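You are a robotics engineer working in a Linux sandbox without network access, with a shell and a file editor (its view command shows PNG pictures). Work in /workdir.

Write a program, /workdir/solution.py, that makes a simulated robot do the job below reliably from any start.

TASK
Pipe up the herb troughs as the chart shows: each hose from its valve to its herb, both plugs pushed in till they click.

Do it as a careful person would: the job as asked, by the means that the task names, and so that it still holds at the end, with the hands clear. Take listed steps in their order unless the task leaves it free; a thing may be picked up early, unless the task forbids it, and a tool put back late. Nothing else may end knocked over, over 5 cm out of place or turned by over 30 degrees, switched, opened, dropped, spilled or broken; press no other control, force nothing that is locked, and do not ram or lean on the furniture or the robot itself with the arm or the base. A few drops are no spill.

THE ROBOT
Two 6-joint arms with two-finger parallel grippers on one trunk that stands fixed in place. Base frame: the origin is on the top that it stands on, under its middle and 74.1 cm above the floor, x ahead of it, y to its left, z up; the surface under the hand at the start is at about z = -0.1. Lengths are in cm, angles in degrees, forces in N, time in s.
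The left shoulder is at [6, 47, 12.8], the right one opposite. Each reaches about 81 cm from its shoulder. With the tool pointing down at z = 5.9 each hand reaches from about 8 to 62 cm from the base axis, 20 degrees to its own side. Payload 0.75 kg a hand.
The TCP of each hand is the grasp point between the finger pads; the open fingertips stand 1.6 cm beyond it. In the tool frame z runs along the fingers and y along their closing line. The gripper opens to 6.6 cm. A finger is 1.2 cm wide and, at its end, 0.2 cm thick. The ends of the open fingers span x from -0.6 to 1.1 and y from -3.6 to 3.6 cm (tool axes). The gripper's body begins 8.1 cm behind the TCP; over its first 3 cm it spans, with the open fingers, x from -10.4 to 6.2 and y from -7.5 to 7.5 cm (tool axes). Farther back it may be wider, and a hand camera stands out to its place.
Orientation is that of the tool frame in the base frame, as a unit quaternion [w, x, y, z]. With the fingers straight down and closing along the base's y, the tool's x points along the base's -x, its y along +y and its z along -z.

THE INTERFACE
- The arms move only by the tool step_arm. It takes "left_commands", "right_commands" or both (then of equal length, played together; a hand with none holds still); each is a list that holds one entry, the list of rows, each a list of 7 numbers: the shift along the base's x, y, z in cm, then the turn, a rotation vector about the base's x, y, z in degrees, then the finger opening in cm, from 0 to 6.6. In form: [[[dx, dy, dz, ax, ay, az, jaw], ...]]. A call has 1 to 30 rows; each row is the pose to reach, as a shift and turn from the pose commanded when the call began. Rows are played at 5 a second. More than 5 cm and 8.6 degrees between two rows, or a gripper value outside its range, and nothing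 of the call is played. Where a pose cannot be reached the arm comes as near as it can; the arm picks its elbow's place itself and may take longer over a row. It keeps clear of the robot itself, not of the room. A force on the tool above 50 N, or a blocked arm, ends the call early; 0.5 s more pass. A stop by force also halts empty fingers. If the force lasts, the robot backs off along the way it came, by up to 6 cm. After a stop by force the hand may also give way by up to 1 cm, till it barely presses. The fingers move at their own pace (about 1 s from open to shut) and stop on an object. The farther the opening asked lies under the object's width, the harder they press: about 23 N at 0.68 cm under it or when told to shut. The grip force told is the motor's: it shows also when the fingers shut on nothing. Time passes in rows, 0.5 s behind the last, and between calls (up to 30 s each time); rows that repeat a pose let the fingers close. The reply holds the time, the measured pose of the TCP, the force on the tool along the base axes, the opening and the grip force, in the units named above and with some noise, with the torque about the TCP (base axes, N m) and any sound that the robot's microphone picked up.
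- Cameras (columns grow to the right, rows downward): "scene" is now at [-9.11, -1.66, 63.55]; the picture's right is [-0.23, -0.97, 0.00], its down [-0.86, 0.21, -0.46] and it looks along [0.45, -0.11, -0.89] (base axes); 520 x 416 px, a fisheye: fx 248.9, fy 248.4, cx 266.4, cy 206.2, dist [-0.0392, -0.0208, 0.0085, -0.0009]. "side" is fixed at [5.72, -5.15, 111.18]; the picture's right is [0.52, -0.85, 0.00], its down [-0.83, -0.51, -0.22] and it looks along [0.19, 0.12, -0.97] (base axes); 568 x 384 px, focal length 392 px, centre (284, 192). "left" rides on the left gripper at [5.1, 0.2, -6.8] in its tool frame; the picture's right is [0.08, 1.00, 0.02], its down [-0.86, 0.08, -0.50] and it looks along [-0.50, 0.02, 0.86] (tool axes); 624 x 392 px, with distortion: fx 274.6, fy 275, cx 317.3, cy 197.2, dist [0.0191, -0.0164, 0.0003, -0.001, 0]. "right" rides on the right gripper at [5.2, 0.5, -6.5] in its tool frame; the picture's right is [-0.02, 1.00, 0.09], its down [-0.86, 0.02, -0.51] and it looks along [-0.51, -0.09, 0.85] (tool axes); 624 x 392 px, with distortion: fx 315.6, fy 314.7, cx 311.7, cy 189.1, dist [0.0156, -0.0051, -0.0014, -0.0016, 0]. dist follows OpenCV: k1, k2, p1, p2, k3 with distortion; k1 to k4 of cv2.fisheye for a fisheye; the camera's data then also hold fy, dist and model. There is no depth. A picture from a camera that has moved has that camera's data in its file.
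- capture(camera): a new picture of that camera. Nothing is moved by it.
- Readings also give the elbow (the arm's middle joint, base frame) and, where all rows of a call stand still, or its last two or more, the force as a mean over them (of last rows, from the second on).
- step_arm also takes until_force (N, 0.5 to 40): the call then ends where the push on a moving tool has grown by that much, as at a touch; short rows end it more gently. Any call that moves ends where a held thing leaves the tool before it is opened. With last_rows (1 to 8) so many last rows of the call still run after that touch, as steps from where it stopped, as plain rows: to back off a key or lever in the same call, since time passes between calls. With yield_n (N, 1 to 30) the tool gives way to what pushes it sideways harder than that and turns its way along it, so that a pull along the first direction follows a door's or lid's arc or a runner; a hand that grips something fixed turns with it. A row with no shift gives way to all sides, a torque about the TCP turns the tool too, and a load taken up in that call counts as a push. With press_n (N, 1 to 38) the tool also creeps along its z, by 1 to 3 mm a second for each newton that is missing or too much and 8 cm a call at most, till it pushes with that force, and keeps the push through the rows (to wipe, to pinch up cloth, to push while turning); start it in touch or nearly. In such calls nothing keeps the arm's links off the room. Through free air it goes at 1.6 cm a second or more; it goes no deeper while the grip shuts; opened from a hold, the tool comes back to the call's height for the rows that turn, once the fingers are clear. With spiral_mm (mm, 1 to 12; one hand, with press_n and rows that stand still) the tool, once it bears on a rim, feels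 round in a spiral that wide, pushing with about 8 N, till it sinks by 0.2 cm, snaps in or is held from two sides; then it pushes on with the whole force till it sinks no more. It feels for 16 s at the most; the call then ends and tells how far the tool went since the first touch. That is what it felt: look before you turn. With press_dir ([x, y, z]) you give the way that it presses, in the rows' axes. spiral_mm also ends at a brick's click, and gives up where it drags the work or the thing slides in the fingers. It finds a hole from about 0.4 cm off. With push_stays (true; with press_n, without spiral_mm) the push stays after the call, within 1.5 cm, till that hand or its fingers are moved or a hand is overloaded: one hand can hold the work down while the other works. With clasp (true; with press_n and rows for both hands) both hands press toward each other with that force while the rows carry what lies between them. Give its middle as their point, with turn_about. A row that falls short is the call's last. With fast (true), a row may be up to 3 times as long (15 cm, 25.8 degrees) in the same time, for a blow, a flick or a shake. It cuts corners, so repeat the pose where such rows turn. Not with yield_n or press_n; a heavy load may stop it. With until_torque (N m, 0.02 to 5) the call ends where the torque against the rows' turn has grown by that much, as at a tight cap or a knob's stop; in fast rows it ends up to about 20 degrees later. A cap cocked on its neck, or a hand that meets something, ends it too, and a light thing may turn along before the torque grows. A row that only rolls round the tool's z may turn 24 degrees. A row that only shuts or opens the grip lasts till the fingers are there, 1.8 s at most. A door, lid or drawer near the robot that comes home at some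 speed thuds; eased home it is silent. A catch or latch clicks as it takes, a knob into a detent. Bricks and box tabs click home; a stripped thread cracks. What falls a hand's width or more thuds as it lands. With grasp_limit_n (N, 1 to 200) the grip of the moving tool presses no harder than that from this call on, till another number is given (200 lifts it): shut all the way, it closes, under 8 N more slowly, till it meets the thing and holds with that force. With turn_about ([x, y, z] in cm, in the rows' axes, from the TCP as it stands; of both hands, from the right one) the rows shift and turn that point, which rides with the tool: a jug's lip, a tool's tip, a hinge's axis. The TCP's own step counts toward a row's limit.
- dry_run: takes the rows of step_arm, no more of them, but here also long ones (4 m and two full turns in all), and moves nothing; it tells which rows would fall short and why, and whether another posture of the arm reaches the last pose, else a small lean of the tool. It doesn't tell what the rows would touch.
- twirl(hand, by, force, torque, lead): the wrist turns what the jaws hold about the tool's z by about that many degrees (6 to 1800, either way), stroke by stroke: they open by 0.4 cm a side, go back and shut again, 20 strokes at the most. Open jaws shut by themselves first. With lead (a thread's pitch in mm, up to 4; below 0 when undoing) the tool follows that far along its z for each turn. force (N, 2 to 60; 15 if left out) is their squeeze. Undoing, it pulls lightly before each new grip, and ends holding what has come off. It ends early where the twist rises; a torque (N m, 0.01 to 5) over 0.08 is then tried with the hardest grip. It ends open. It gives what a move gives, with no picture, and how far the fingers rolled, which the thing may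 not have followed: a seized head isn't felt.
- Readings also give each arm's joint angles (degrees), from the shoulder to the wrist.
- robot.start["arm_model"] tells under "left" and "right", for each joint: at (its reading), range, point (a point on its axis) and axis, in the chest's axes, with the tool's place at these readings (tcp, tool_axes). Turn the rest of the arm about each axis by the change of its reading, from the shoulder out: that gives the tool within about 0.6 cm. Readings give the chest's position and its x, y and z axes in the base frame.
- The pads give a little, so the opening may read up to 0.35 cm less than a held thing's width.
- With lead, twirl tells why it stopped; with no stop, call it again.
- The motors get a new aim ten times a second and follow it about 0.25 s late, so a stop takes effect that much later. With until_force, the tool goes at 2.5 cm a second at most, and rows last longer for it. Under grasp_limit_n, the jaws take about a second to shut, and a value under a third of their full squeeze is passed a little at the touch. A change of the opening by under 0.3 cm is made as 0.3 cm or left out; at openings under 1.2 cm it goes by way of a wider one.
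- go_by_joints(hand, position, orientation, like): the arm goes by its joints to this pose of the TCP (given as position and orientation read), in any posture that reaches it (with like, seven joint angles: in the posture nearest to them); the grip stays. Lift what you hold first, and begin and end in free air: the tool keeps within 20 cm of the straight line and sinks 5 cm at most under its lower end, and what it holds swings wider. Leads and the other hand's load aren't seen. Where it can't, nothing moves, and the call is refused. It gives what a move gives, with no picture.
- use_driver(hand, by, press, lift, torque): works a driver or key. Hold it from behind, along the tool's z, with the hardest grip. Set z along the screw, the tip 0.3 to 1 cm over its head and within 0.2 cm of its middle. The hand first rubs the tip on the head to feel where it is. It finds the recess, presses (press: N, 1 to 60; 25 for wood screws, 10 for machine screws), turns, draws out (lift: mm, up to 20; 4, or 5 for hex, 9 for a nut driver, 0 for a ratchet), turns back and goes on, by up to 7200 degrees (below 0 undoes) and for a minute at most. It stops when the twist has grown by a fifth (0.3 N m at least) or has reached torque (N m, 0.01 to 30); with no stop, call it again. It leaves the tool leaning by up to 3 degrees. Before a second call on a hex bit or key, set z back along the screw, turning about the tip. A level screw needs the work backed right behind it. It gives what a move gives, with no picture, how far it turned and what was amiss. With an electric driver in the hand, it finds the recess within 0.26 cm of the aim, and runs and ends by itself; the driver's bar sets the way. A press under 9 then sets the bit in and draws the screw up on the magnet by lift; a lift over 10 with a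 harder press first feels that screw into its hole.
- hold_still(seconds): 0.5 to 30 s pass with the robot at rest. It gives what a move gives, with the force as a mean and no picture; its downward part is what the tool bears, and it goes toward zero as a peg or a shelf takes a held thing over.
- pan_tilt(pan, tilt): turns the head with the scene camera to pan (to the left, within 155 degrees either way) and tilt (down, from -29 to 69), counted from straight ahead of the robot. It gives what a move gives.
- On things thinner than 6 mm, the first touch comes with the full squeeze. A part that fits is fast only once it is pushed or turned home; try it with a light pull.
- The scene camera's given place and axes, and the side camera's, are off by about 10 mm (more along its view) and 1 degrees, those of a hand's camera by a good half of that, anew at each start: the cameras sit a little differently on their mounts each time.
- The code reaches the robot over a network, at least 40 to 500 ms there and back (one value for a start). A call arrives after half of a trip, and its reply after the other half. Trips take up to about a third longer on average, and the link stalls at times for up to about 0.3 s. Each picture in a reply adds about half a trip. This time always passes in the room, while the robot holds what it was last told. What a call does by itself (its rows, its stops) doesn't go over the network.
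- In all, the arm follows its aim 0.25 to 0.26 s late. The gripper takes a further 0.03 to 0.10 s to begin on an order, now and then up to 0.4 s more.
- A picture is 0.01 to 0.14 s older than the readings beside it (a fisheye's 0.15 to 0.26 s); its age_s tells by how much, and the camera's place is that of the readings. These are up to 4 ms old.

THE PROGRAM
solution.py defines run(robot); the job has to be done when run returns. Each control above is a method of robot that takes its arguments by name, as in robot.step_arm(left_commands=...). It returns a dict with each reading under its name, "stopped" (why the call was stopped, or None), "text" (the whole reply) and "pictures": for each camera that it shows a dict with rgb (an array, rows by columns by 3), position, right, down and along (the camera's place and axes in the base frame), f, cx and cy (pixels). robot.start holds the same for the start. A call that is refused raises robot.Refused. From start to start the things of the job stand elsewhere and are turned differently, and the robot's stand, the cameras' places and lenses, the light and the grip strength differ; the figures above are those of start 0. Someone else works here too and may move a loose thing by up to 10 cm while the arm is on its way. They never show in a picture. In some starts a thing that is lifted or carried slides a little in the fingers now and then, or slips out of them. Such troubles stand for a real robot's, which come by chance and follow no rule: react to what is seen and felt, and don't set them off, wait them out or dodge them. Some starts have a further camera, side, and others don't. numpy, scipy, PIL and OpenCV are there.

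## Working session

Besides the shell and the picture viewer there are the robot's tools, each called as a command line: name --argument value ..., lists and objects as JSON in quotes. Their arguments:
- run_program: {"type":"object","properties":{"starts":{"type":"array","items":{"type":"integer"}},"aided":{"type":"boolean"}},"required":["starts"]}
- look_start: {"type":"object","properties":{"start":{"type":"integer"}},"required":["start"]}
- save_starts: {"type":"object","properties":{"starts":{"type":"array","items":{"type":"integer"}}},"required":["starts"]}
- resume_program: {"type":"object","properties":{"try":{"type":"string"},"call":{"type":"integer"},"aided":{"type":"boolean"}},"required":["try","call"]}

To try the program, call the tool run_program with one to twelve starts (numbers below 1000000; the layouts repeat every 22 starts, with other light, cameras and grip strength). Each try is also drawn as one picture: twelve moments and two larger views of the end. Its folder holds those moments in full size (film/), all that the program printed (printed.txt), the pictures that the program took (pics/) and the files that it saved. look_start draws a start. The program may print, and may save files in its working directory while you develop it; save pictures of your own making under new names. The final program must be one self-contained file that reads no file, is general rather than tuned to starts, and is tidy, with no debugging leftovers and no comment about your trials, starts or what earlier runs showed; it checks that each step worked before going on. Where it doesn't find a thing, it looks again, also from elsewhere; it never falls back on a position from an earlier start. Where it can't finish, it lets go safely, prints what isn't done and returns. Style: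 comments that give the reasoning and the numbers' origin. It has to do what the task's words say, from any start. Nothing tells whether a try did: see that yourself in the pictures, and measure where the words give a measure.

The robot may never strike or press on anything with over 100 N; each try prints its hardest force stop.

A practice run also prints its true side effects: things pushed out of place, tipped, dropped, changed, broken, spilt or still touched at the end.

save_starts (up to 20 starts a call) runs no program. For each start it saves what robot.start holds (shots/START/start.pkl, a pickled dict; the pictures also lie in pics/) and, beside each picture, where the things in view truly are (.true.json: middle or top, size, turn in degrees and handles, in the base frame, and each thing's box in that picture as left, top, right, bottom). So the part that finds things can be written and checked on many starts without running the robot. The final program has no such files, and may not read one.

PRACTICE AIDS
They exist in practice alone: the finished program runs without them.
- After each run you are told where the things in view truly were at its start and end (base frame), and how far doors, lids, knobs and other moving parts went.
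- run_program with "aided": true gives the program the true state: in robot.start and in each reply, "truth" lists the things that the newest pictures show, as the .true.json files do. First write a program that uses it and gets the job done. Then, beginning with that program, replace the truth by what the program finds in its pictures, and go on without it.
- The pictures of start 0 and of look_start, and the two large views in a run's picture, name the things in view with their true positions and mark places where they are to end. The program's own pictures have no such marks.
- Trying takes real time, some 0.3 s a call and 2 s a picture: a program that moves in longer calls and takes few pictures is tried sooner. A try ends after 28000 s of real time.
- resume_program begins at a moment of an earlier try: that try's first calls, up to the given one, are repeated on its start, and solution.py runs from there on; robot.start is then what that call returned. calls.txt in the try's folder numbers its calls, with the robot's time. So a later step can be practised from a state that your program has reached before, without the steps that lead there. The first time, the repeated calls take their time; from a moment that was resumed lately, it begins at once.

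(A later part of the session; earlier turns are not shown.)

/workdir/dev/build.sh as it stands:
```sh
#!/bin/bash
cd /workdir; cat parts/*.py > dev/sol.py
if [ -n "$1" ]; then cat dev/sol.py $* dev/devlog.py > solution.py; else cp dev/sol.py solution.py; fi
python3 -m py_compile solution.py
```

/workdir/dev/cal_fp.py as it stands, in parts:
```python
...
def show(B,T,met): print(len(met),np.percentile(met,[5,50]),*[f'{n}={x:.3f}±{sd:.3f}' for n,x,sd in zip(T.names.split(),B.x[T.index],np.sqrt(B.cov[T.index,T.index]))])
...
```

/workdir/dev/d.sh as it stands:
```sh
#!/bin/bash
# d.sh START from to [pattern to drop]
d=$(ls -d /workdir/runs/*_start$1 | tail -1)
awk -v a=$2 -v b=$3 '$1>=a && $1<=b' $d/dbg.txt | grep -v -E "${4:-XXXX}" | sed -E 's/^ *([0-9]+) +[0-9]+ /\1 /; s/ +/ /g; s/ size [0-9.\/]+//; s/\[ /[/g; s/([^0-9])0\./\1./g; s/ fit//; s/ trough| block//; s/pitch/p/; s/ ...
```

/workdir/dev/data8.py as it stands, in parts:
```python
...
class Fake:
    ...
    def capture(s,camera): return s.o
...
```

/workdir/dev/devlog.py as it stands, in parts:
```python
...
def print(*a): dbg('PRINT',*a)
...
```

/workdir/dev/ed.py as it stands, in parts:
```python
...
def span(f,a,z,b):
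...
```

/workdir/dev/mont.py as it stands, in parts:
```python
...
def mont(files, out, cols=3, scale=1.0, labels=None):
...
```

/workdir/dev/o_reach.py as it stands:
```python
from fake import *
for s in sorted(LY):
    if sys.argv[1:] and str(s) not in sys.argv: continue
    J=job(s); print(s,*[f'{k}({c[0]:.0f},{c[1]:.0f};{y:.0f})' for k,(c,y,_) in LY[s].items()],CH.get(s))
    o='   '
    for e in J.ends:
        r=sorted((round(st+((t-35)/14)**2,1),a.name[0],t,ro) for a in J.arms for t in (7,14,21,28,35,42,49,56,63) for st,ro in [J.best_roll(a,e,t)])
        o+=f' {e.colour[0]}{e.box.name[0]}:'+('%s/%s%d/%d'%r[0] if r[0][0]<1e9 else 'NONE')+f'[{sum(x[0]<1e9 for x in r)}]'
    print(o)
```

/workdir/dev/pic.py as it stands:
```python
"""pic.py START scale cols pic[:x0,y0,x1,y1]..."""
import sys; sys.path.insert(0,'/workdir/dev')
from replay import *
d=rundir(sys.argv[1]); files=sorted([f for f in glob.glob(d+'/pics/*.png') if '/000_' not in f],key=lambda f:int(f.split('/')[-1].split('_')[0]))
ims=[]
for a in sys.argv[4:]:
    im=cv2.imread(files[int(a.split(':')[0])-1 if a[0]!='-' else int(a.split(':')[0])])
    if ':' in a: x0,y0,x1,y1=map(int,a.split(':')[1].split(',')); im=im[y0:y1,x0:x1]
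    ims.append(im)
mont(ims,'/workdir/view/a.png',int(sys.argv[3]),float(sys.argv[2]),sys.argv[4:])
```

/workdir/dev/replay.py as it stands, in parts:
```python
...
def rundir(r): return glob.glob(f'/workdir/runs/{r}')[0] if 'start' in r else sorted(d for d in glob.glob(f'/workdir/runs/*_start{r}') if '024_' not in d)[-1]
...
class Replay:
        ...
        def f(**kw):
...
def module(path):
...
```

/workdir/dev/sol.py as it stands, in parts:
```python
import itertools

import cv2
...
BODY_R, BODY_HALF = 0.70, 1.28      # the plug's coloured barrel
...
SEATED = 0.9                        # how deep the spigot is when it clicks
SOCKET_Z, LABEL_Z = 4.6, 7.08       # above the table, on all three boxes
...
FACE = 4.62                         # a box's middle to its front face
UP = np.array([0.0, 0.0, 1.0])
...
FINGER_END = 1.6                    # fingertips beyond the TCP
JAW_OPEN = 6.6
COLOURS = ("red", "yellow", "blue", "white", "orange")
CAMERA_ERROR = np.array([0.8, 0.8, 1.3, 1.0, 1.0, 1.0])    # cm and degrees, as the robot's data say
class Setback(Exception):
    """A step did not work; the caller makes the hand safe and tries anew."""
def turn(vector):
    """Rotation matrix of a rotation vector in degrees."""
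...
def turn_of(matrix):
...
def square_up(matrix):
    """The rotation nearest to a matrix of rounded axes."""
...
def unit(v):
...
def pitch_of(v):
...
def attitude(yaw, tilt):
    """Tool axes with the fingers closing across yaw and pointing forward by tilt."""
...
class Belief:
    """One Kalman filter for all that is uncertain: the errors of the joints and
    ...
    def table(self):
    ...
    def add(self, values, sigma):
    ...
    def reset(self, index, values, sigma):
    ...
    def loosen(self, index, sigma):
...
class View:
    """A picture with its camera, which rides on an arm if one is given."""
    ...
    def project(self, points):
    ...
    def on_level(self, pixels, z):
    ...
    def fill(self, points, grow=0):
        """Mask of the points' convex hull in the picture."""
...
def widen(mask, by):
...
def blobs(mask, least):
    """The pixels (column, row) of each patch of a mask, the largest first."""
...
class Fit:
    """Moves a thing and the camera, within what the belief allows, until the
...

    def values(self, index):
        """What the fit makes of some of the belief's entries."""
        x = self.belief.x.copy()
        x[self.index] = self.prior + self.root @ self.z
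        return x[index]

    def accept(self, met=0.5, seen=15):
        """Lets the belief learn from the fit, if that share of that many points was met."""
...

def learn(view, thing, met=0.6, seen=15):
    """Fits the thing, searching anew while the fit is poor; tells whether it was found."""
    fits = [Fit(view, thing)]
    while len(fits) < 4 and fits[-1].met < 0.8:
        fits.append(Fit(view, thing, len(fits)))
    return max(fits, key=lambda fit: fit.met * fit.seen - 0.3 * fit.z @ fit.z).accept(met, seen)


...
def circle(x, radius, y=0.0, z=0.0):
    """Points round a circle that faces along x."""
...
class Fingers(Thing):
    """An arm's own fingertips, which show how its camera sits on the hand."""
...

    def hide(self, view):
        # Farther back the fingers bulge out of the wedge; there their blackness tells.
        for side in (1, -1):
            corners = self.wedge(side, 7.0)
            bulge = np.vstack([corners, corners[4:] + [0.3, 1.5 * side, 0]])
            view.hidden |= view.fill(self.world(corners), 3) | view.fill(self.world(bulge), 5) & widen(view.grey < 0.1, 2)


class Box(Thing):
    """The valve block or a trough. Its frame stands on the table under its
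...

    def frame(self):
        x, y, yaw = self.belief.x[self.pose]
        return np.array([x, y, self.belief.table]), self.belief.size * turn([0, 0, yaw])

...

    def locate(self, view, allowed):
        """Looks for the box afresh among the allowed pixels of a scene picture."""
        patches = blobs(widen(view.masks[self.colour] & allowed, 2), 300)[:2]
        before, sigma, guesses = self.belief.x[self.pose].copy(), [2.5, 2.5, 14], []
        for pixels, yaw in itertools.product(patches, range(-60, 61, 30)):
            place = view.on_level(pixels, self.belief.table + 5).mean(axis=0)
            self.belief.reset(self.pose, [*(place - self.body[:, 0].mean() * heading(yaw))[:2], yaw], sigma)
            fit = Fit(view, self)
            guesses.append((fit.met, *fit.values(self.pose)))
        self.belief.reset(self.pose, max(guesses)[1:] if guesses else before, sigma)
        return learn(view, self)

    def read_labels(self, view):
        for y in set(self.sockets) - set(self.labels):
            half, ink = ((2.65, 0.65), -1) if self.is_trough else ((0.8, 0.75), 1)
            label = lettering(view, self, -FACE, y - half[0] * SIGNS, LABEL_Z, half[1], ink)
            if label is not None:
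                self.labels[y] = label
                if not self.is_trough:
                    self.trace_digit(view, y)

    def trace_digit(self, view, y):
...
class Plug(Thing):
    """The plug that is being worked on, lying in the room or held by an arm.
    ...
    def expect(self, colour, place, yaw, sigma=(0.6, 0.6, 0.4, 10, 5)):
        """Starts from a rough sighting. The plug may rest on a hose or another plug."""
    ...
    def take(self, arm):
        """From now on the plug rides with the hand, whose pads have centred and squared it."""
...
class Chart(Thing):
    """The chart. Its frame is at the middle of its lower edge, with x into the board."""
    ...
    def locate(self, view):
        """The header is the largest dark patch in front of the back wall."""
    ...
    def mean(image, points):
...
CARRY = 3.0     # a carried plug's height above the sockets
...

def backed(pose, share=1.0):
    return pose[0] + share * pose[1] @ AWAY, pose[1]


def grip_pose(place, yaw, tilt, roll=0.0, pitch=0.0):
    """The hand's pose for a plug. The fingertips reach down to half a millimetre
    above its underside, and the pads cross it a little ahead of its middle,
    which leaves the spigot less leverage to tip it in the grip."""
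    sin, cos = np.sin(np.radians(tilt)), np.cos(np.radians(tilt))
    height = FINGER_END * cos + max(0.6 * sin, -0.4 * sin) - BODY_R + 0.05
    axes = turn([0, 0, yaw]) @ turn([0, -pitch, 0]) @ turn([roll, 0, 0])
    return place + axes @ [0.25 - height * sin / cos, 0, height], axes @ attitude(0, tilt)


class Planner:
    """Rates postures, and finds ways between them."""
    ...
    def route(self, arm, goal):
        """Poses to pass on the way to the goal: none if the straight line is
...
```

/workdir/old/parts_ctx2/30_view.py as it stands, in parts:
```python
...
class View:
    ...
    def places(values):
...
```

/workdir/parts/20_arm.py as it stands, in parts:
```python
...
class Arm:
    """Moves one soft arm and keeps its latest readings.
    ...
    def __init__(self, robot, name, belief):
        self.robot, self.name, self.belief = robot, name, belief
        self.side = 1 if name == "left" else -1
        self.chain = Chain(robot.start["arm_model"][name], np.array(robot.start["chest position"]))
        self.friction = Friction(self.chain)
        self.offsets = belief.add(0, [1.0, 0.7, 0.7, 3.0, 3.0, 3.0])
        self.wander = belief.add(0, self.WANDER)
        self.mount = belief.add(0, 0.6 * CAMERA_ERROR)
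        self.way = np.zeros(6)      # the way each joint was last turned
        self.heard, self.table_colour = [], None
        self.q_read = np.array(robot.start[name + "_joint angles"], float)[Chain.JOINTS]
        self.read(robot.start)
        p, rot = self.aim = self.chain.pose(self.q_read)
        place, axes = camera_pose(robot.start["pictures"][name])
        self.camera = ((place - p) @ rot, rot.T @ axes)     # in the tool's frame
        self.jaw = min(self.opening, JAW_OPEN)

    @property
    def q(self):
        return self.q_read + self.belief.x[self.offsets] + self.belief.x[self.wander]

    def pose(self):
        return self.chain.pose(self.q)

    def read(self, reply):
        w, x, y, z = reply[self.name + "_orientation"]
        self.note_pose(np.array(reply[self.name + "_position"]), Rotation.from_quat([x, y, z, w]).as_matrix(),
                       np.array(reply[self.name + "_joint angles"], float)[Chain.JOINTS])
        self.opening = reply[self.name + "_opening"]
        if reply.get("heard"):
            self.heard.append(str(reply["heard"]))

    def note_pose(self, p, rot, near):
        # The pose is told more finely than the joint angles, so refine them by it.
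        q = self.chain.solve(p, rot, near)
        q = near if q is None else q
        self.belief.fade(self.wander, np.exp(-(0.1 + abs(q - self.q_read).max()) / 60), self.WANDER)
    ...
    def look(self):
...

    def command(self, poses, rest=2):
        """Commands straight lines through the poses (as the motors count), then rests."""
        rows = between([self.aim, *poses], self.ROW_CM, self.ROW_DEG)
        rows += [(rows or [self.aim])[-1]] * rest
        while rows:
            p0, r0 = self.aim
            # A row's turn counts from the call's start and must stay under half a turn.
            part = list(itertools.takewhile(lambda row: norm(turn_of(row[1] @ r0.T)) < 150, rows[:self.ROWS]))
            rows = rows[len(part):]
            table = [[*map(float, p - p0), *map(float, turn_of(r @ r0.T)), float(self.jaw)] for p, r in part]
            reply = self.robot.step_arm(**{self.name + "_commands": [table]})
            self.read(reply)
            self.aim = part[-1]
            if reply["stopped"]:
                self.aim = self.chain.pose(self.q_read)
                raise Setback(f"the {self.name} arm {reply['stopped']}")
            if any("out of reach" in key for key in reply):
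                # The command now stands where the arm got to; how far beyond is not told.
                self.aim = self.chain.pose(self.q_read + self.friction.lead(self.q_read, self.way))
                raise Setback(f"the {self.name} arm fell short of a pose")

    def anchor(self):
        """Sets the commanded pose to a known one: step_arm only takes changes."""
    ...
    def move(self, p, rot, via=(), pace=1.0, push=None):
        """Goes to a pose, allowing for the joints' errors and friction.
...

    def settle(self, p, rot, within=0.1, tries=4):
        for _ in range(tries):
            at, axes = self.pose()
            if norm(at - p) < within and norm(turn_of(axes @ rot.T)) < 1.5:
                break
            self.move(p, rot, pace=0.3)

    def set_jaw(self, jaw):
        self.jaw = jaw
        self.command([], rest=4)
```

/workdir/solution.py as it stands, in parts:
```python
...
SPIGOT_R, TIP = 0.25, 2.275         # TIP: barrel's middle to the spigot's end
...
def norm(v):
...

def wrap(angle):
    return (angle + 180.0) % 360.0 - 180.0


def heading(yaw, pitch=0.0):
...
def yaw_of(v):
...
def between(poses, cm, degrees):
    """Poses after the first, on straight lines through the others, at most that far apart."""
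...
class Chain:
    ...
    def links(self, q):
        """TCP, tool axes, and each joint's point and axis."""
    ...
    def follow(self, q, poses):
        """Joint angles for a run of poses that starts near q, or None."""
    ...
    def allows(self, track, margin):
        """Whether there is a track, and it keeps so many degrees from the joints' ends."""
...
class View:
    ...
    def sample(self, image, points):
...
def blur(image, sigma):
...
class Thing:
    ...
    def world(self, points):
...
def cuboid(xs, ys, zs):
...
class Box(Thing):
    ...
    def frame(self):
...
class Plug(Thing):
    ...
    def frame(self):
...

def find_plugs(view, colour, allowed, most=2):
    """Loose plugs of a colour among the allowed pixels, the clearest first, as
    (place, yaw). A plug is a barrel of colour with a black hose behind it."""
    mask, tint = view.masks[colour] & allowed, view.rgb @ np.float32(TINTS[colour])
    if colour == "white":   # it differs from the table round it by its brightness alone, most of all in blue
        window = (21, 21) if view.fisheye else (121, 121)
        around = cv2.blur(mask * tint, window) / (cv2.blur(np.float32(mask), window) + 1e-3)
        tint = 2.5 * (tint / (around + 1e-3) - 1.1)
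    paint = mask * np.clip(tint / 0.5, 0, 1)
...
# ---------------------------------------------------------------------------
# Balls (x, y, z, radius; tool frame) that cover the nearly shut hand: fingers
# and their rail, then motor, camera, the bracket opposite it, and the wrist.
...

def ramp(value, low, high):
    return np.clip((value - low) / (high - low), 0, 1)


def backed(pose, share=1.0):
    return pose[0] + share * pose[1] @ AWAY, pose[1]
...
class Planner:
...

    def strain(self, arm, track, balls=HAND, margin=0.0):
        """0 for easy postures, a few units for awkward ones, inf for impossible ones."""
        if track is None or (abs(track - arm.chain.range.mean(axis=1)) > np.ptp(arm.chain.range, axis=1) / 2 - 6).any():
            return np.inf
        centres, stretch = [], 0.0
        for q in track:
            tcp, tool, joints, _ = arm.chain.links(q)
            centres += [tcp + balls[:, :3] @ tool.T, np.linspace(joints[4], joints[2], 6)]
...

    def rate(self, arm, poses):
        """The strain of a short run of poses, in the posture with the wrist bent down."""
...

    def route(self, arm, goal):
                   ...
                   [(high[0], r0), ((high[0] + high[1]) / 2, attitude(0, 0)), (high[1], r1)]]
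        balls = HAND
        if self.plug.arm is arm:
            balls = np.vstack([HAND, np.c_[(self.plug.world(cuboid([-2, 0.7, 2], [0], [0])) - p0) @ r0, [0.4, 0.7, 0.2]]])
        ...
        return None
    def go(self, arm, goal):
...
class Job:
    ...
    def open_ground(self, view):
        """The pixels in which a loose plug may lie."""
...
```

```bash
cd /workdir && dev/d.sh 28 579 585; dev/d.sh 39 690 702; python3 dev/scenes.py 28 537 579 1.5; cp view/a.png view/b.png; python3 dev/pic.py 28 1 2 $(grep -A3 "^ 554" runs/023_start28/dbg.txt | grep -o "p[0-9]* Plug" | head -1 | tr -dc 0-9) -2; python3 -c "
import cv2,numpy as np
a,b=cv2.imread('view/a.png'),cv2.imread('view/b.png'); a=np.uint8(255*(a/255.)**.6); w=max(a.shape[1],b.shape[1])
cv2.imwrite('view/a.png',np.vstack([np.pad(i,((0,0),(0,w-i.shape[1]),(0,0))) for i in (b,a)]))"
```

```text
579 p213 valve ok .76/70 z.3 err [-4.38 -3.15 .15 15.33]
579 CANDS yl(37,-13,-20)
581 p214 Plug NO .45/71 z.4 err [-.25 .12 .25] y 1 p 0/0
581 PRINT the yellow plug at the long: the plug is not where it was seen
583 p215 valve ok .76/70 z.2 err [-4.4 -3.13 .15 15.04]
583 CANDS yl(37,-13,-20)
585 p216 Plug NO .45/71 z.4 err [-.35 .09 .25] y 1 p 0/0
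585 PRINT the yellow plug at the long: the plug is not where it was seen
690 p241 Plug ok .89/64 z.4 err [-.12 -.16 .03] y -0 p -4/-3
693 p242 Plug ok .81/64 z.5 held [.31 -.01 1.1 -.03 -20.02] err [-.11 -.08 .04] y -2 p -4/-3
694 picked 1.27 [.31 -.01 1.1 -.03 -20.02]
694 PRINT the white plug at the valve: it has to be laid down another way first
694 LAY DOWN
700 heard thud
701 CANDS yv(39,-2,10) ov(31,-17,20) ol(29,-35,-10) wv(39,-7,10) rv(35,14,-50)
```

View /workdir/view/a.png

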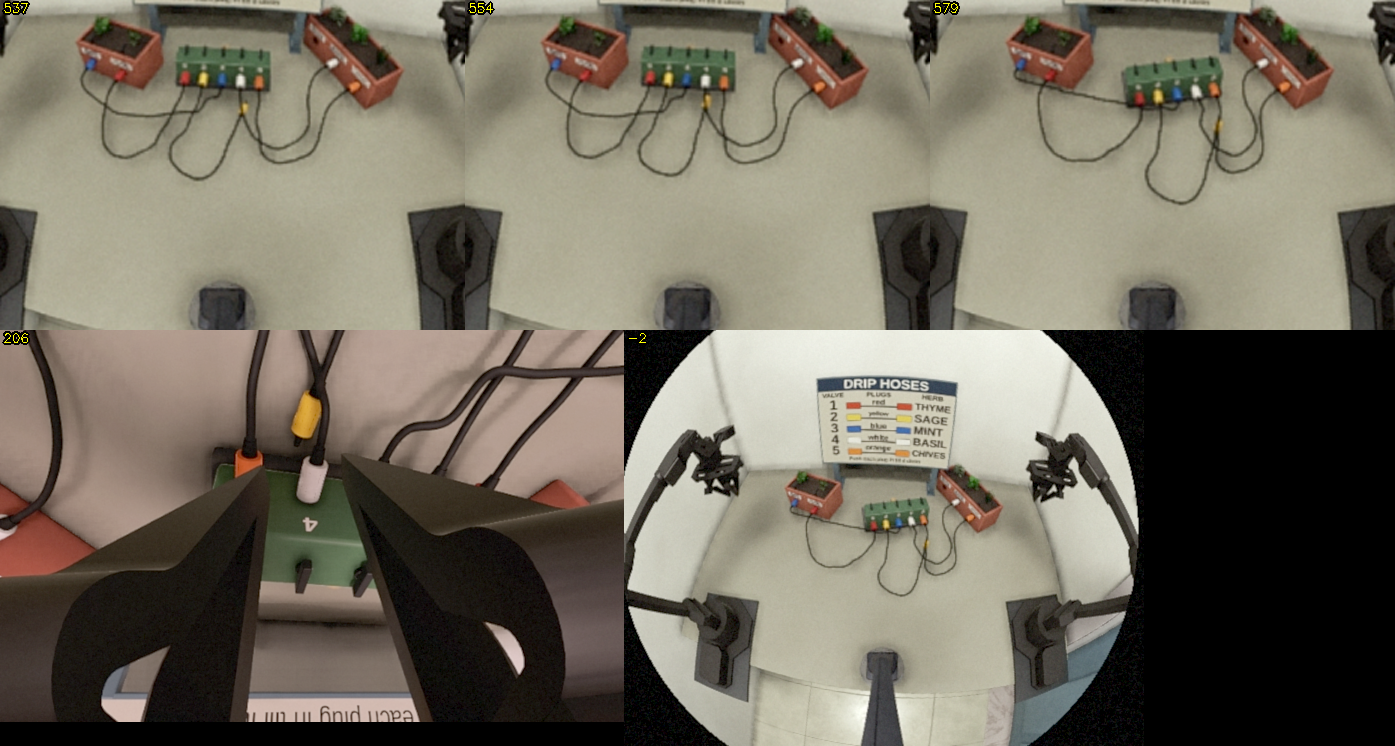

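```bash
cd /workdir && python3 - <<'E'
import sys; sys.path.insert(0,'dev'); from ed import *
span(50,'# Balls (x, y, z','AWAY =','''# Balls (x, y, z, radius; tool frame) that cover the nearly shut fingers, and the
# hand: the fingers' rail, motor, camera, the bracket opposite it, and the wrist.
FINGERS = np.array([[x * front, y * side, z, r] for front in (1, -1) for side in (1, -1) for x, y, z, r in
                    [(0.2, 1.1, 1.1, 0.5), (0.5, 1.5, -0.7, 0.8), (0.8, 2.0, -2.4, 1.15),
                     (1.0, 2.5, -4.4, 1.6), (1.0, 3.0, -6.4, 2.0)]])
HAND = np.array([[0, 5.3, -9, 2.9], [0, -5.3, -9, 2.9], [0, 0, -11, 3.5], [5.3, 0, -7.6, 1.7],
                 [-6.5, 0, -11.5, 2.7], [-9.5, 0, -12, 3.0], [0, 0, -15, 3.5], [0, 0, -19, 4.3]])
PADDING = 0.4                           # by about so much the hand's balls are too large
''')
span(50,'    def strain(self, arm, track','    def rate(','''    def clearance(self, arm, track, margin=0.0, load=()):
        """The least room, less the margin, that the fingers with their load
        (more balls) have along a track, and that the rest of the arm has."""
        balls, centres = np.vstack([*load, FINGERS, HAND]), []
        for q in track:
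            tcp, tool, joints, _ = arm.chain.links(q)
            centres.append(np.vstack([tcp + balls[:, :3] @ tool.T, np.linspace(joints[4], joints[2], 6)]))
        centres, hand = np.array(centres), slice(len(balls) - len(HAND), len(balls))
        gaps = self.gaps(centres.reshape(-1, 3)).reshape(len(track), -1) - np.reshape(margin, (-1, 1))
        # The robot keeps the hand out of a drum round the arm's foot (sounded with dry_run).
        aside, above = norm(centres[:, hand, :2] - arm.chain.points[0, :2]), centres[:, hand, 2]
        drum = np.hypot(np.maximum(aside - 13, 0), np.maximum(above - 11.5, 0))
        gaps[:, hand] = np.min([gaps[:, hand], drum, above - arm.belief.table], axis=0)
        room = gaps.min(axis=0) - np.r_[balls[:, 3], np.full(5, 3.5), 6.0]      # forearm and elbow
        return room[:hand.start].min(), room[hand.start:].min()

    def strain(self, arm, track):
        """0 for easy postures, a few units for awkward ones, inf for impossible ones."""
        if not arm.chain.allows(track, 6):
            return np.inf
        fingers, hand = self.clearance(arm, track)
        stretch = max(norm(arm.chain.links(q)[2][4] - arm.chain.points[1]) for q in track)
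        if fingers < 0 or hand < -PADDING or stretch > 59.7:    # the wrist gets 60.6 cm from the shoulder
            return np.inf
        straight_wrist = ramp(abs(track[:, 4]).min(), 22, 4)    # there its rolling joints must spin
        return (2 * ramp(hand, 1.5, 0) + 2 * ramp(hand, 0, -PADDING) + 2 * ramp(stretch, 56, 60)
                + 4 * straight_wrist ** 2 + ramp(abs(track[:, 3]).max(), 100, 170))

''')
span(50,'''        balls = HAND
''','    def go(','''        load = ()
        if self.plug.arm is arm:
            load = np.c_[(self.plug.world(cuboid([-2, 0.7, 2], [0], [0])) - p0) @ r0, [0.4, 0.7, 0.2]]
        ways = []
        for via in options:
            poses = between([(p0, r0), *via, goal], 3.0, 6.0)
            track = arm.chain.follow(arm.q, poses)
            if not arm.chain.allows(track, 5) or abs(np.diff([arm.q, *track], axis=0)).max() > 35:
                continue
            # A moving arm strays by a centimetre or two. The first step is
            # excused: the hand may start close to something.
            first = int(len(track) > 1)
            stray = [0.25 * max(min(norm(p - p0) - 3, norm(p - p1)), 0) for p, _ in poses[first:]]
            for margin in (0.0, 0.6, 1.4, 2.9):
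                fingers, hand = self.clearance(arm, track[first:], np.minimum(stray, margin), load)
                if fingers < 0 or hand < -PADDING:
                    break
                ways.append((margin, via))
            else:
                return via
        return max(ways, key=lambda way: way[0], default=(0, None))[1]

''')
sub(40,'''def find_plugs(view''','''def trace_hose(view, ground, place, yaw, length):
    """Follows the hose from a plug by a beam search for the blackest gently bent
    line. Returns its points, half a centimetre apart, and their blackness."""
    black = np.where(ground, ramp(view.rgb.max(axis=2), 0.55, 0.3), 0.3)      # what is hidden may be hose
    black = blur(black, 0.15 * view.f[0] / norm(place - view.p))
    paths = np.r_[(place - TIP * heading(yaw))[:2], view.belief.table + 0.4][None, None]
    ways, scores, bends = np.radians([yaw + 180.0]), np.zeros(1), np.radians([0, -5, 5, -12, 12, -22, 22])
    for _ in range(int(2 * length)):
        parent, bend = np.divmod(np.arange(len(ways) * len(bends)), len(bends))
        ways = ways[parent] + bends[bend]
        ends = paths[parent, -1] + 0.5 * np.c_[np.cos(ways), np.sin(ways), 0 * ways]
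        scores = scores[parent] + view.sample(black, ends) - 4 * bends[bend] ** 2
        # Of paths that end alike only the best goes on.
        order = np.argsort(-scores)
        kept = order[np.sort(np.unique(np.c_[8 * ends, 12 * ways][order].round(), axis=0, return_index=True)[1])[:200]]
        paths, ways, scores = np.hstack([paths[parent[kept]], ends[kept, None]]), ways[kept], scores[kept]
    return paths[0], view.sample(black, paths[0])


def find_plugs(view''')
sub(50,'''def ramp(value, low, high):
    return np.clip((value - low) / (high - low), 0, 1)


''','')
sub(10,'''def wrap(angle):''','''def ramp(value, low, high):
    return np.clip((value - low) / (high - low), 0, 1)


def wrap(angle):''')
E
cat > dev/o_trace.py <<'E'
"""draws hose traces in all inspect pictures of a run"""
import sys; sys.path.insert(0,'/workdir/dev')
from replay import *; import sol
d=rundir(sys.argv[1]); m=module(d+'/solution.py'); R=[]
old=m.Job.way_in
def way_in(j,view):
    at,ax=j.plug.frame(); R.append(dict(view={k:v for k,v in view.__dict__.items() if k not in('belief','arm')},table=j.belief.table,size=j.belief.size,x=j.belief.x[j.plug.pose].copy(),colour=j.plug.colour,ground=j.open_ground(view),at=at,yaw=m.yaw_of(ax[:,0]),tag=f'{sys.argv[1]}:{m.SPY.n}')); r=old(j,view); R[-1]['old']=r
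    R[-1]['view']['rgb']=view.rgb.astype(np.float16); R[-1]['view']['grey']=view.grey.astype(np.float16)
    if sum(r)==0 and len(R)>2: R.pop()
    return r
m.Job.way_in=way_in
try: m.run(Replay(d,int(sys.argv[2]) if sys.argv[2:] else 1e9))
except Done: pass
pickle.dump(R,open(f'/workdir/dev/top{sys.argv[1]}.pkl','wb'))
E
(python3 dev/o_trace.py 22 230; python3 dev/o_trace.py 28 210;  python3 dev/o_trace.py 35; python3 dev/o_trace.py 24) & (python3 dev/o_trace.py 33; python3 dev/o_trace.py 39); wait; ls -la dev/top*.pkl
```

```text
EXC
-rw-r--r-- 1 agent agent 35235713 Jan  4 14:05 dev/top22.pkl
-rw-r--r-- 1 agent agent 17618314 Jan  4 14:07 dev/top24.pkl
-rw-r--r-- 1 agent agent 39640063 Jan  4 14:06 dev/top28.pkl
-rw-r--r-- 1 agent agent 35235719 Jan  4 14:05 dev/top33.pkl
-rw-r--r-- 1 agent agent 22022667 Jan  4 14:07 dev/top35.pkl
-rw-r--r-- 1 agent agent 74874852 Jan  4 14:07 dev/top39.pkl
```

```bash
cd /workdir && python3 - <<'E'
import sys; sys.path.insert(0,'dev'); from ed import *
span(40,'''    def locate(self, view, allowed):''','    def read_labels','''    def locate(self, view, allowed):
        """Looks for the box among the allowed pixels of a scene picture, unless it
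        still shows best where it was. Tells whether it was found."""
        stayed = Fit(view, self).met
        if stayed > 0.8:
            return True
        patches = blobs(widen(view.masks[self.colour] & allowed, 2), 300)[:2]
        before, sigma, guesses = (self.belief.x.copy(), self.belief.cov.copy()), [2.5, 2.5, 14], []
        for pixels, yaw in itertools.product(patches, range(-75, 76, 25)):
            place = view.on_level(pixels, self.belief.table + 5).mean(axis=0)
            self.belief.reset(self.pose, [*(place - self.body[:, 0].mean() * heading(yaw))[:2], yaw], sigma)
            fit = Fit(view, self)
            guesses.append((fit.met, *fit.values(self.pose)))
        if guesses and max(guesses)[0] > stayed + 0.1:
            self.belief.reset(self.pose, max(guesses)[1:], sigma)
            if learn(view, self):
                return True
        self.belief.x, self.belief.cov = before
        return stayed > 0.6

''')
sub(40,'''    def hide(self, view):
        for part in (self.BARREL''','''    def follow(self, view, drift, jump, met):
        """Measures the plug again. Mostly it has only drifted; that it has jumped is
        believed only if this fits clearly better. Tells whether it was made out."""
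        self.belief.loosen(self.pose, drift)
        fit, steady = best_fit(view, self), self.belief.cov.copy()
        if fit.met < 0.8:
            self.belief.loosen(self.pose, jump)
            jumped = best_fit(view, self)
            if jumped.met > fit.met + 0.08 and jumped.worth > fit.worth + 3:
                fit = jumped
            else:
                self.belief.cov = steady
        return fit.accept(met, 8)

    def hide(self, view):
        for part in (self.BARREL''')
sub(40,'''    @property
    def in_front(self):
        return self.arm is not None
''','''    @property
    def in_front(self):
        return self.arm is not None

    @property
    def place(self):
        return self.frame()[0]

    @property
    def way(self):
        return unit(self.frame()[1][:, 0])
''')
span(30,'def learn(view, thing',None,'''def best_fit(view, thing):
    """Fits the thing, searching anew while the fit is poor."""
    fits = [Fit(view, thing)]
    while len(fits) < 4 and fits[-1].met < 0.8:
        fits.append(Fit(view, thing, len(fits)))
    return max(fits, key=lambda fit: fit.worth)


def learn(view, thing, met=0.6, seen=15):
    """Tells whether the thing was found; if so, the belief has learnt from it."""
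    return best_fit(view, thing).accept(met, seen)


''')
sub(30,'''    def values(self, index):''','''    @property
    def worth(self):
        """The edge points met, less a toll for straining the belief."""
        return self.met * self.seen - 0.3 * self.z @ self.z

    def values(self, index):''')
E
cat > parts/60_job.py <<'E'
# ---------------------------------------------------------------------------
# Looking round
# ---------------------------------------------------------------------------
class End:
    """One of the ten connections to make."""

    def __init__(self, colour, box, y):
        self.colour, self.box, self.y = colour, box, y
        self.clicked = False
        self.pulled = False     # its plug has just been pulled clear by the hose
        self.setbacks = self.misses = 0

    def __str__(self):
        return f"the {self.colour} plug at the {self.box.name}"

    @property
    def filled(self):
        return self.y in self.box.filled

    def seat(self, depth=SEATED):
        """Where the barrel's middle is when the spigot's end is that deep in the socket."""
        return self.box.world([depth - TIP - FACE, self.y, SOCKET_Z])


class Site:
    """The robot at its table, and what it knows about the things there."""

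    def __init__(self, robot):
        self.robot, self.belief = robot, Belief()
        self.arms = [Arm(robot, name, self.belief) for name in ("left", "right")]
        self.head = self.belief.add(0, CAMERA_ERROR)
        self.troughs = [Box(self.belief, "long trough", 11.79, (7.59, 0.0, -7.59)),
                        Box(self.belief, "short trough", 8.51, (4.28, -4.28))]
        self.block = Box(self.belief, "valve block", 9.59, (7.62, 3.81, 0.0, -3.81, -7.62))
        self.boxes = [*self.troughs, self.block]
        self.chart, self.plug = Chart(self.belief), Plug(self.belief)
        self.planner = Planner(self.boxes, self.chart, self.plug)
        self.ends, self.scene = [], None

    @staticmethod
    def rest_pose(arm, tilt=10):
        """High and to the side, out of the scene camera's and the other arm's way."""
        return np.array([32.0, 38.0 * arm.side, 28.0]), attitude(0, tilt)

    def park(self, arm):
        for _ in range(4):
            try:
                p, rot = arm.pose()
                if norm(p - self.rest_pose(arm)[0]) > 4:
                    if p[2] < self.belief.table + 4:
                        arm.move(*backed(p, rot))
                    self.planner.go(arm, self.rest_pose(arm))
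                    arm.anchor()
                return
            except Setback:     # it is close to something: back off, and try from there
                with contextlib.suppress(Setback):
                    arm.command([(arm.aim[0] - 3 * arm.aim[1][:, 2] + [-1, 0, 1], arm.aim[1])])
        raise Setback(f"the {arm.name} arm cannot get clear")

    def use(self, arm):
        """Only one arm works at a time."""
        self.park(self.arms[arm is self.arms[0]])
        return arm

    def nearer_arm(self, place):
        return self.arms[int(place[1] < 0)]

    def find_fingers(self, arm):
        """Learns how the hand's camera sits, from the fingertips against the table."""
        for jaw in (JAW_OPEN, JAW):
            arm.set_jaw(jaw)
            for tilt in (-15, -25, -5):
                arm.move(*self.rest_pose(arm, tilt))
                if learn(arm.look(), Fingers(arm), met=0.8):
                    break

    def table_top(self, view):
        """The scene picture's pixels in which something may stand on the table."""
        origin, axes = self.chart.frame()
        along = np.linspace(-57, 57, 9)
        outline = np.vstack([cuboid([3 - origin[0]], along, [-Chart.RAISED]), cuboid([12], along, [-6])])
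        board = self.chart.world(cuboid([0], np.linspace(-22, 22, 5), [0, 31]))
        return view.fill(origin + outline @ turn([0, 0, yaw_of(axes[:, 0])]).T) & ~view.fill(board, 1)

    def open_ground(self, view):
        """The pixels in which a loose plug may lie."""
        allowed = ~view.hidden if view.arm else self.table_top(view)
        parts = [box.world(part) for box in self.boxes for part in box.bulk]
        parts += [self.chart.world(cuboid([0, 12], [15 * side, 19.5 * side], [-13.5, 0])) for side in (1, -1)]
        parts += [end.seat() + 1.15 * Plug.BARREL @ end.box.frame()[1].T for end in self.ends if end.filled]
        for corners in parts:
            if ((corners - view.p) @ view.rot[:, 2]).min() > 1:
                allowed = allowed & ~view.fill(corners, 2)
        return allowed

    def look_over(self):
        """Takes a scene picture with the arms out of the way, and finds anew
        whatever is not where it was. Tells whether chart and boxes all show."""
        for arm in self.arms:
            self.park(arm)
        view = self.scene = View(self.robot.capture(camera="scene")["pictures"]["scene"], self.belief, self.head)
        if Fit(view, self.chart).met < 0.6 and not self.chart.locate(view):
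            return False
        allowed, found = self.table_top(view), []
        for box in self.boxes:
            found.append(box.locate(view, allowed))
            allowed &= ~view.fill(box.world(np.vstack(box.bulk)), 1)
        return all(found)

    def aim_camera(self, arm, point, yaw, tilt, distance):
        """Brings a point into the picture's upper half, where no finger is, as nearly
        from the given direction as the arm can manage. Tells whether it could."""
        sight = arm.camera[0] + distance * unit(np.array([-0.33, 0.0, 1.0]))
        options = []
        for change in cuboid([0, -15, 15, -35, 35, -60, 60], [0, -10, 10, -20, 22, -35], [0]):
            rot = attitude(yaw + change[0], tilt + change[1])
            goal = point - rot @ sight, rot
            options.append((self.planner.rate(arm, [goal]) + norm(change / [30, 15, 1]), goal))
        for cost, goal in cheapest(options)[:6]:
            via = self.planner.route(arm, goal)
            if via is not None:
                self.use(arm).move(*goal, via=via)
                return True
        return False

    def survey(self, arm, box):
        """Measures a box from several sides, which also calibrates the arm, and reads its labels."""
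        found = 0
        for y, yaw, tilt, distance in [(0, 0, 35, 26), (3, 15, 42, 20), (-3, -15, 30, 20),
                                       (0, 0, 45, 30), (6, 0, 35, 22), (-6, 0, 35, 22)]:
            if self.aim_camera(arm, box.world([-FACE, y, LABEL_Z]), box.yaw + yaw, tilt, distance):
                view = arm.look()
                if learn(view, box, met=0.7, seen=45):
                    box.read_labels(view)
                    found += 1
            if found >= 3 and len(box.labels) == len(box.sockets):
                return
        if not found or len(box.labels) < len(box.sockets):
            raise Setback(f"the labels on the {box.name} cannot be read")

    def prepare(self):
        """Finds the chart and the boxes, and works out which plug goes where."""
        for arm in self.arms:
            arm.move(*self.rest_pose(arm), via=[(arm.pose()[0] * [1, 1, 0] + 28 * UP, arm.pose()[1])])
            arm.anchor()
            self.find_fingers(arm)
            arm.move(*self.rest_pose(arm))
        for pan, tilt in ((0, 52), (-12, 47), (12, 57)):    # each shows the chart and the whole table
            self.robot.pan_tilt(pan=pan, tilt=tilt)
            self.robot.hold_still(seconds=0.5)              # the fisheye's pictures lag
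            if self.look_over():
                break
        else:
            raise Setback("the chart and the boxes are not all to be seen")
        colours, digits, words = self.chart.read(self.scene)
        for arm, box in itertools.product(self.arms, self.boxes):
            if box is self.block or arm is self.nearer_arm(box.frame()[0]):
                self.survey(arm, box)
        # The chart's numbers and words are matched with those on the boxes as pictures.
        for prints, boxes in ((digits, [self.block]), (words, self.troughs)):
            sockets = [(box, y) for box in boxes for y in box.sockets]
            likeness = [[printed @ box.labels[y] for box, y in sockets] for printed in prints]
            matches = linear_sum_assignment(likeness, maximize=True)[1]
            self.ends += [End(colour, *sockets[k]) for colour, k in zip(colours, matches)]

    def clutter(self, places, yaw):
        """How much lies where the fingers come down beside a plug, from 0 to 1."""
        beside = cuboid(np.linspace(-1.5, 1.5, 5), [-1.8, -1.3, 1.3, 1.8], [0]) @ turn([0, 0, yaw]).T
        shade = self.scene.sample(self.scene.rgb.min(axis=2), places[..., None, :] + beside)
        return ramp(shade, 0.8, 0.4).mean(axis=-1)

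    def inspect(self, arm, colour, place):
        """Measures the plug that was sighted at place from above. Returns that
        picture, or None if the plug is not there."""
        if not self.aim_camera(arm, place, 0, 0, 21):
            return None
        view = arm.look()
        ground = self.open_ground(view)
        plugs = find_plugs(view, colour, ground & view.fill(place + cuboid([-4, 4], [-4, 4], [0])))
        for at, yaw in sorted(plugs, key=lambda plug: norm(plug[0] - place)):
            guesses = []
            # A hose across it can mislead, and its ends look alike but for the hose.
            for more in (0, 180, 45, -135, -45, 135, 90, -90):
                self.plug.expect(colour, at, yaw + more)
                fit = Fit(view, self.plug)
                x, y, z, way, _ = fit.values(self.plug.pose)
                middle = view.on_level(view.project([x, y, z + self.belief.table]), at[2])[0]
                guesses.append((fit.met + 0.3 * trace_hose(view, ground, middle, way, 3)[1].mean(), way))
                if len(guesses) > 1 and max(guesses)[0] > 1.1:
                    break
            self.plug.expect(colour, at, max(guesses)[1])
            if learn(view, self.plug, met=0.4):
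                return view
        return None

    def search(self, end):
        """Goes over the table with the hands' cameras, for a plug that the scene
        camera does not show. Returns its picture from above."""
        spots = cuboid([14, 28, 41, 52], [-38, -12, 12, 38], [self.belief.table])
        for spot in spots[np.argsort(norm(spots - end.seat(-8)))]:
            arm = self.nearer_arm(spot)
            if self.aim_camera(arm, spot, 0, 0, 30):
                view = arm.look_wide()
                for place, _ in find_plugs(view, end.colour, self.open_ground(view)):
                    view = self.inspect(arm, end.colour, place)
                    if view:
                        return view
        raise Setback("the plug is nowhere to be seen")

    def measure_depth(self, end):
        """How deep a plug is in the socket, seen from above; None if none is there."""
        for yaw, tilt in ((0, 12), (25, 25), (-25, 25)):
            arms = sorted(self.arms, key=lambda arm: arm is not self.nearer_arm(end.seat(-10)))
            arm = next((arm for arm in arms if self.aim_camera(arm, end.seat(), end.box.yaw + yaw, tilt, 18)), None)
            if arm is None:
                continue
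            view = arm.look()
            self.belief.loosen(end.box.pose, [0.1, 0.1, 0.5])
            learn(view, end.box, met=0.5)
            self.plug.expect(end.colour, end.seat(), end.box.yaw, (0.3, 0.3, 0.15, 3, 3))
            if learn(view, self.plug, met=0.5):
                # A picture tells distance poorly, but the socket's height is known.
                at = view.on_level(view.project(self.plug.place), end.seat()[2])[0]
                return (at - end.seat(0)) @ heading(end.box.yaw)
        return None


# ---------------------------------------------------------------------------
# Taking plugs up and putting them down
# ---------------------------------------------------------------------------
class Handling(Site):
    STANDOFF = -4.0     # the spigot's depth at which a carry ends

    def __init__(self, robot):
        super().__init__(robot)
        self.approaches = {}

    def approach(self, arm, end, tilt):
        """(strain, roll, lift) of the best way to a socket with a grip of that tilt.
        Rolling the hand about the plug brings the wrist nearer to the shoulder, or
        away from a neighbour. It needs 10 degrees either way to twist, better 20."""
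        def pose(roll, depth=SEATED, lift=0.0):
            return grip_pose(end.seat(depth) + lift * UP, end.box.yaw, tilt, roll)

        key = arm, end, tilt, *np.round(end.seat())
        if key not in self.approaches:
            rolls = np.arange(-60, 61, 10)
            seated = np.array([self.planner.rate(arm, [pose(roll)]) for roll in rolls])
            costs = (ndimage.maximum_filter(seated, 3) + 0.3 * ndimage.maximum_filter(seated.clip(0, 4), 5)
                     + (rolls / 30) ** 2)
            options = [(cost + extra + 0.5 * self.planner.rate(arm, [pose(roll, self.STANDOFF, lift), pose(roll)]), roll, lift)
                       for cost, roll in cheapest(zip(costs[1:-1], rolls[1:-1]))[:3] for lift, extra in ((CARRY, 0), (0.7, 0.7))]
            self.approaches[key] = min(options, default=(np.inf, 0, 0))
        return self.approaches[key]

    def grip_strain(self, arm, place, yaw, tilt):
        p, rot = grip_pose(place, yaw, tilt)
        return self.planner.rate(arm, [(p - back * heading(yaw) + lift * UP, rot) for back, lift in ((4, 8), (2, 3), (0, 0))])

    def plan(self, end, place, yaw):
        """(arm, tilt) of a grip that serves both for picking the plug up and for pushing it in."""
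        options = []
        # At 35 degrees the camera sights well along the plug, and the fingers still clear the table.
        for arm, tilt in itertools.product(self.arms, (35, 28, 42, 22, 17, 48)):
            strain = self.grip_strain(arm, place, yaw, tilt) + ((tilt - 35) / 14) ** 2
            if strain < np.inf:
                far = norm(end.seat() - arm.chain.points[1]) / 30
                options.append((strain + self.approach(arm, end, tilt)[0] + far, arm, tilt))
        return next((option[1:] for option in cheapest(options)), None)

    def any_grip(self, place, yaw):
        """(arm, tilt) of a grip that at least serves to lay the plug down elsewhere."""
        grips = itertools.product(self.arms, (20, 10, 0, 30, -15, 45, -30))
        options = [(self.grip_strain(arm, place, yaw, tilt) + abs(tilt - 15) / 20, arm, tilt) for arm, tilt in grips]
        return next((option[1:] for option in cheapest(options)), None)

    def in_the_way(self, view):
        """The pixels that show hoses, or plugs other than the inspected one."""
        black = (view.rgb.max(axis=2) < 0.42) & ~view.masks[self.plug.colour]
        for part in (Plug.SPIGOT, Plug.SLEEVE):
            black &= ~view.fill(self.plug.world(part), 2)
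        coloured = np.any([view.masks[colour] for colour in COLOURS if colour != "white"], axis=0)
        return (black | coloured & ~view.fill(self.plug.world(Plug.BARREL), 4)) & self.open_ground(view)

    def way_in(self, view):
        """(crowding, run_up, draw_back) for the inspected plug: how much hose (cm across)
        lies where the fingers best come down, how far behind the plug that is, and
        how far the plug must be drawn back to get it out from under a hose. Hoses
        over its front can be pushed off; one behind it would shove the plug away."""
        along, across = np.arange(-3.5, 3.3, 0.25), np.arange(-1.6, 1.65, 0.1)
        spots = self.plug.place + cuboid(along, across, [0]) @ turn([0, 0, yaw_of(self.plug.way)]).T
        taken = 0.1 * view.sample(self.in_the_way(view), spots).reshape(len(along), -1)
        foreign = np.maximum(taken.sum(axis=1) - 0.1 - 0.65 * (along < -2), 0)      # less its own hose
        crowding = foreign + taken[:, abs(across) > 0.85].sum(axis=1)
        options = [(crowding[abs(along + back) < 1].mean(), back) for back in np.arange(0, 2.6, 0.5)]
        crowding, run_up = min(options, key=lambda option: option[0] + 0.06 * option[1])
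        crossings = along[(foreign > 0.15) & (along > -run_up)]
        return crowding, run_up, 3.5 - crossings.min() if len(crossings) else 0.0

    def follow_plug(self, view):
        """Measures the lying plug again; the fingers may have stirred it through a hose."""
        if not self.plug.follow(view, [0.03, 0.03, 0.01, 1, 0.5], [0.8, 0.6, 0.05, 8, 3], met=0.4):
            raise Setback("the plug has moved")

    def check_grip(self, view, slip=1.0):
        """Measures how the plug sits in the fingers; it may have slid."""
        drift = slip * np.array([0.08, 0.02, 0.08, 1.5, 3])
        if view.arm.opening < 1.0 or not self.plug.follow(view, drift, [0.3, 0.05, 0.3, 2, 10], met=0.5):
            raise Setback("the plug is not to be seen in the fingers")
        self.plug.hide(view)

    def grip_is_sound(self):
        """The pads reach under the plug's axis, and stop short of its front."""
        (place, axes), (p, rot) = self.plug.frame(), self.plug.arm.pose()
        toe, heel = (p + np.array([[-0.4, 0, FINGER_END], [0.6, 0, FINGER_END]]) @ rot.T - place) @ axes
        return (toe[2] + heel[2]) / 2 < -0.03 and toe[0] < 1.4 and heel[0] > -1.1

    def grip(self, arm, tilt, run_up=0.0, roll=0.0):
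        """Steers the fingers round the inspected plug by the hand's camera, and shuts them."""
        def pose(back=0.0, lift=0.0):
            at, yaw = self.plug.place, yaw_of(self.plug.way)
            at[2] = max(at[2], self.belief.table + BODY_R - 0.35)   # the table is known to about 3 mm
            return grip_pose(at - back * heading(yaw) + lift * UP, yaw, tilt, roll, np.clip(pitch_of(self.plug.way), -15, 8))

        self.planner.go(self.use(arm), pose(run_up + 4, 8))
        for back, lift in ((1.5, 4), (0.6, 1.8)):
            self.follow_plug(arm.look())
            arm.move(*pose(run_up + back, lift), pace=0.5)
        self.follow_plug(arm.look())
        arm.settle(*pose(run_up + 0.5, 1.5))
        if run_up:
            arm.move(*pose(0.3, 0.2), via=[pose(run_up, 0.3)], pace=0.25, push=GENTLY)
            self.follow_plug(arm.look())
        for _ in range(3):
            arm.move(*pose(), pace=0.25, push=GENTLY)
            self.follow_plug(arm.look())
            if (abs(arm.pose()[0] - pose()[0]) < [0.25, 0.25, 0.1]).all():
                break
        if norm(arm.pose()[0] - pose()[0]) > 0.7:
            raise Setback("the fingers do not get round the plug")
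        arm.set_jaw(0)
        self.plug.take(arm)
        if not 1.0 < arm.opening < 1.6:     # the barrel reads about 1.25 cm
            raise Setback("the fingers did not shut on the plug alone")

    def lift(self, arm, draw_back):
        p, rot = arm.pose()
        p = p - draw_back * heading(yaw_of(self.plug.way))
        arm.move(p + 2.5 * UP, rot, via=[(p + 0.4 * UP, rot)], pace=0.5)
        self.check_grip(arm.look())
        if not self.grip_is_sound():
            raise Setback("the plug sits badly in the fingers")
        arm.move(p + (SOCKET_Z + CARRY - BODY_R) * UP, rot)

    def plug_pose(self, place, yaw, roll=0.0):
        """The hand's pose that brings the held plug there, level."""
        (at, axes), (p, rot) = self.plug.frame(), self.plug.arm.pose()
        change = turn([0, 0, yaw]) @ turn([roll, 0, 0]) @ square_up(axes).T
        return place + change @ (p - at), change @ rot

    def let_go(self, arm):
        with contextlib.suppress(Setback):
            arm.move(*arm.pose(), push=GENTLY)      # ease off first, or the hand would jump
        self.plug.arm = None
        arm.set_jaw(JAW)

    def spot_cost(self, end, spots, yaw):
        """How ill places suit a plug: near things, among hoses, or with its hose
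        taut, which would turn it. The shortest hose spans 26 cm with ease."""
        cost = 40 * (ramp(self.planner.gaps(spots), 8, 2) + self.clutter(spots, yaw))
        for twin in self.ends:
            if twin.colour == end.colour and twin.filled:
                cost += 3 * np.maximum(norm(spots - twin.seat(-5)) - 26, 0)
        return cost

    def carry_to_free_spot(self, arm, end):
        """Brings the held plug over a spot from which it can be taken for its socket."""
        here, options = self.plug.place, []
        spots = here * [1, 1, 0] + cuboid(range(-21, 22, 3), range(-21, 22, 3), [self.belief.table + BODY_R])
        for aside in (0, -35, 35):
            yaw = end.box.yaw / 2 + aside
            costs = (self.spot_cost(end, spots, yaw) + 40 * self.clutter(spots, yaw + 90) + abs(aside) / 12
                     + 0.4 * norm(spots - end.seat(-12)) + 0.3 * norm(spots - here))
            options += zip(costs, spots, itertools.repeat(yaw))
        for _, spot, yaw in cheapest(options)[:60]:
            # Coming in forwards straightens the hose behind the plug.
            above, low = (self.plug_pose(spot - back * heading(yaw) + lift * UP, yaw) for back, lift in ((5, 7), (0, 3)))
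            if self.planner.rate(arm, [above, low, self.plug_pose(spot, yaw)]) < 4 and self.plan(end, spot, yaw):
                via = self.planner.route(arm, above)
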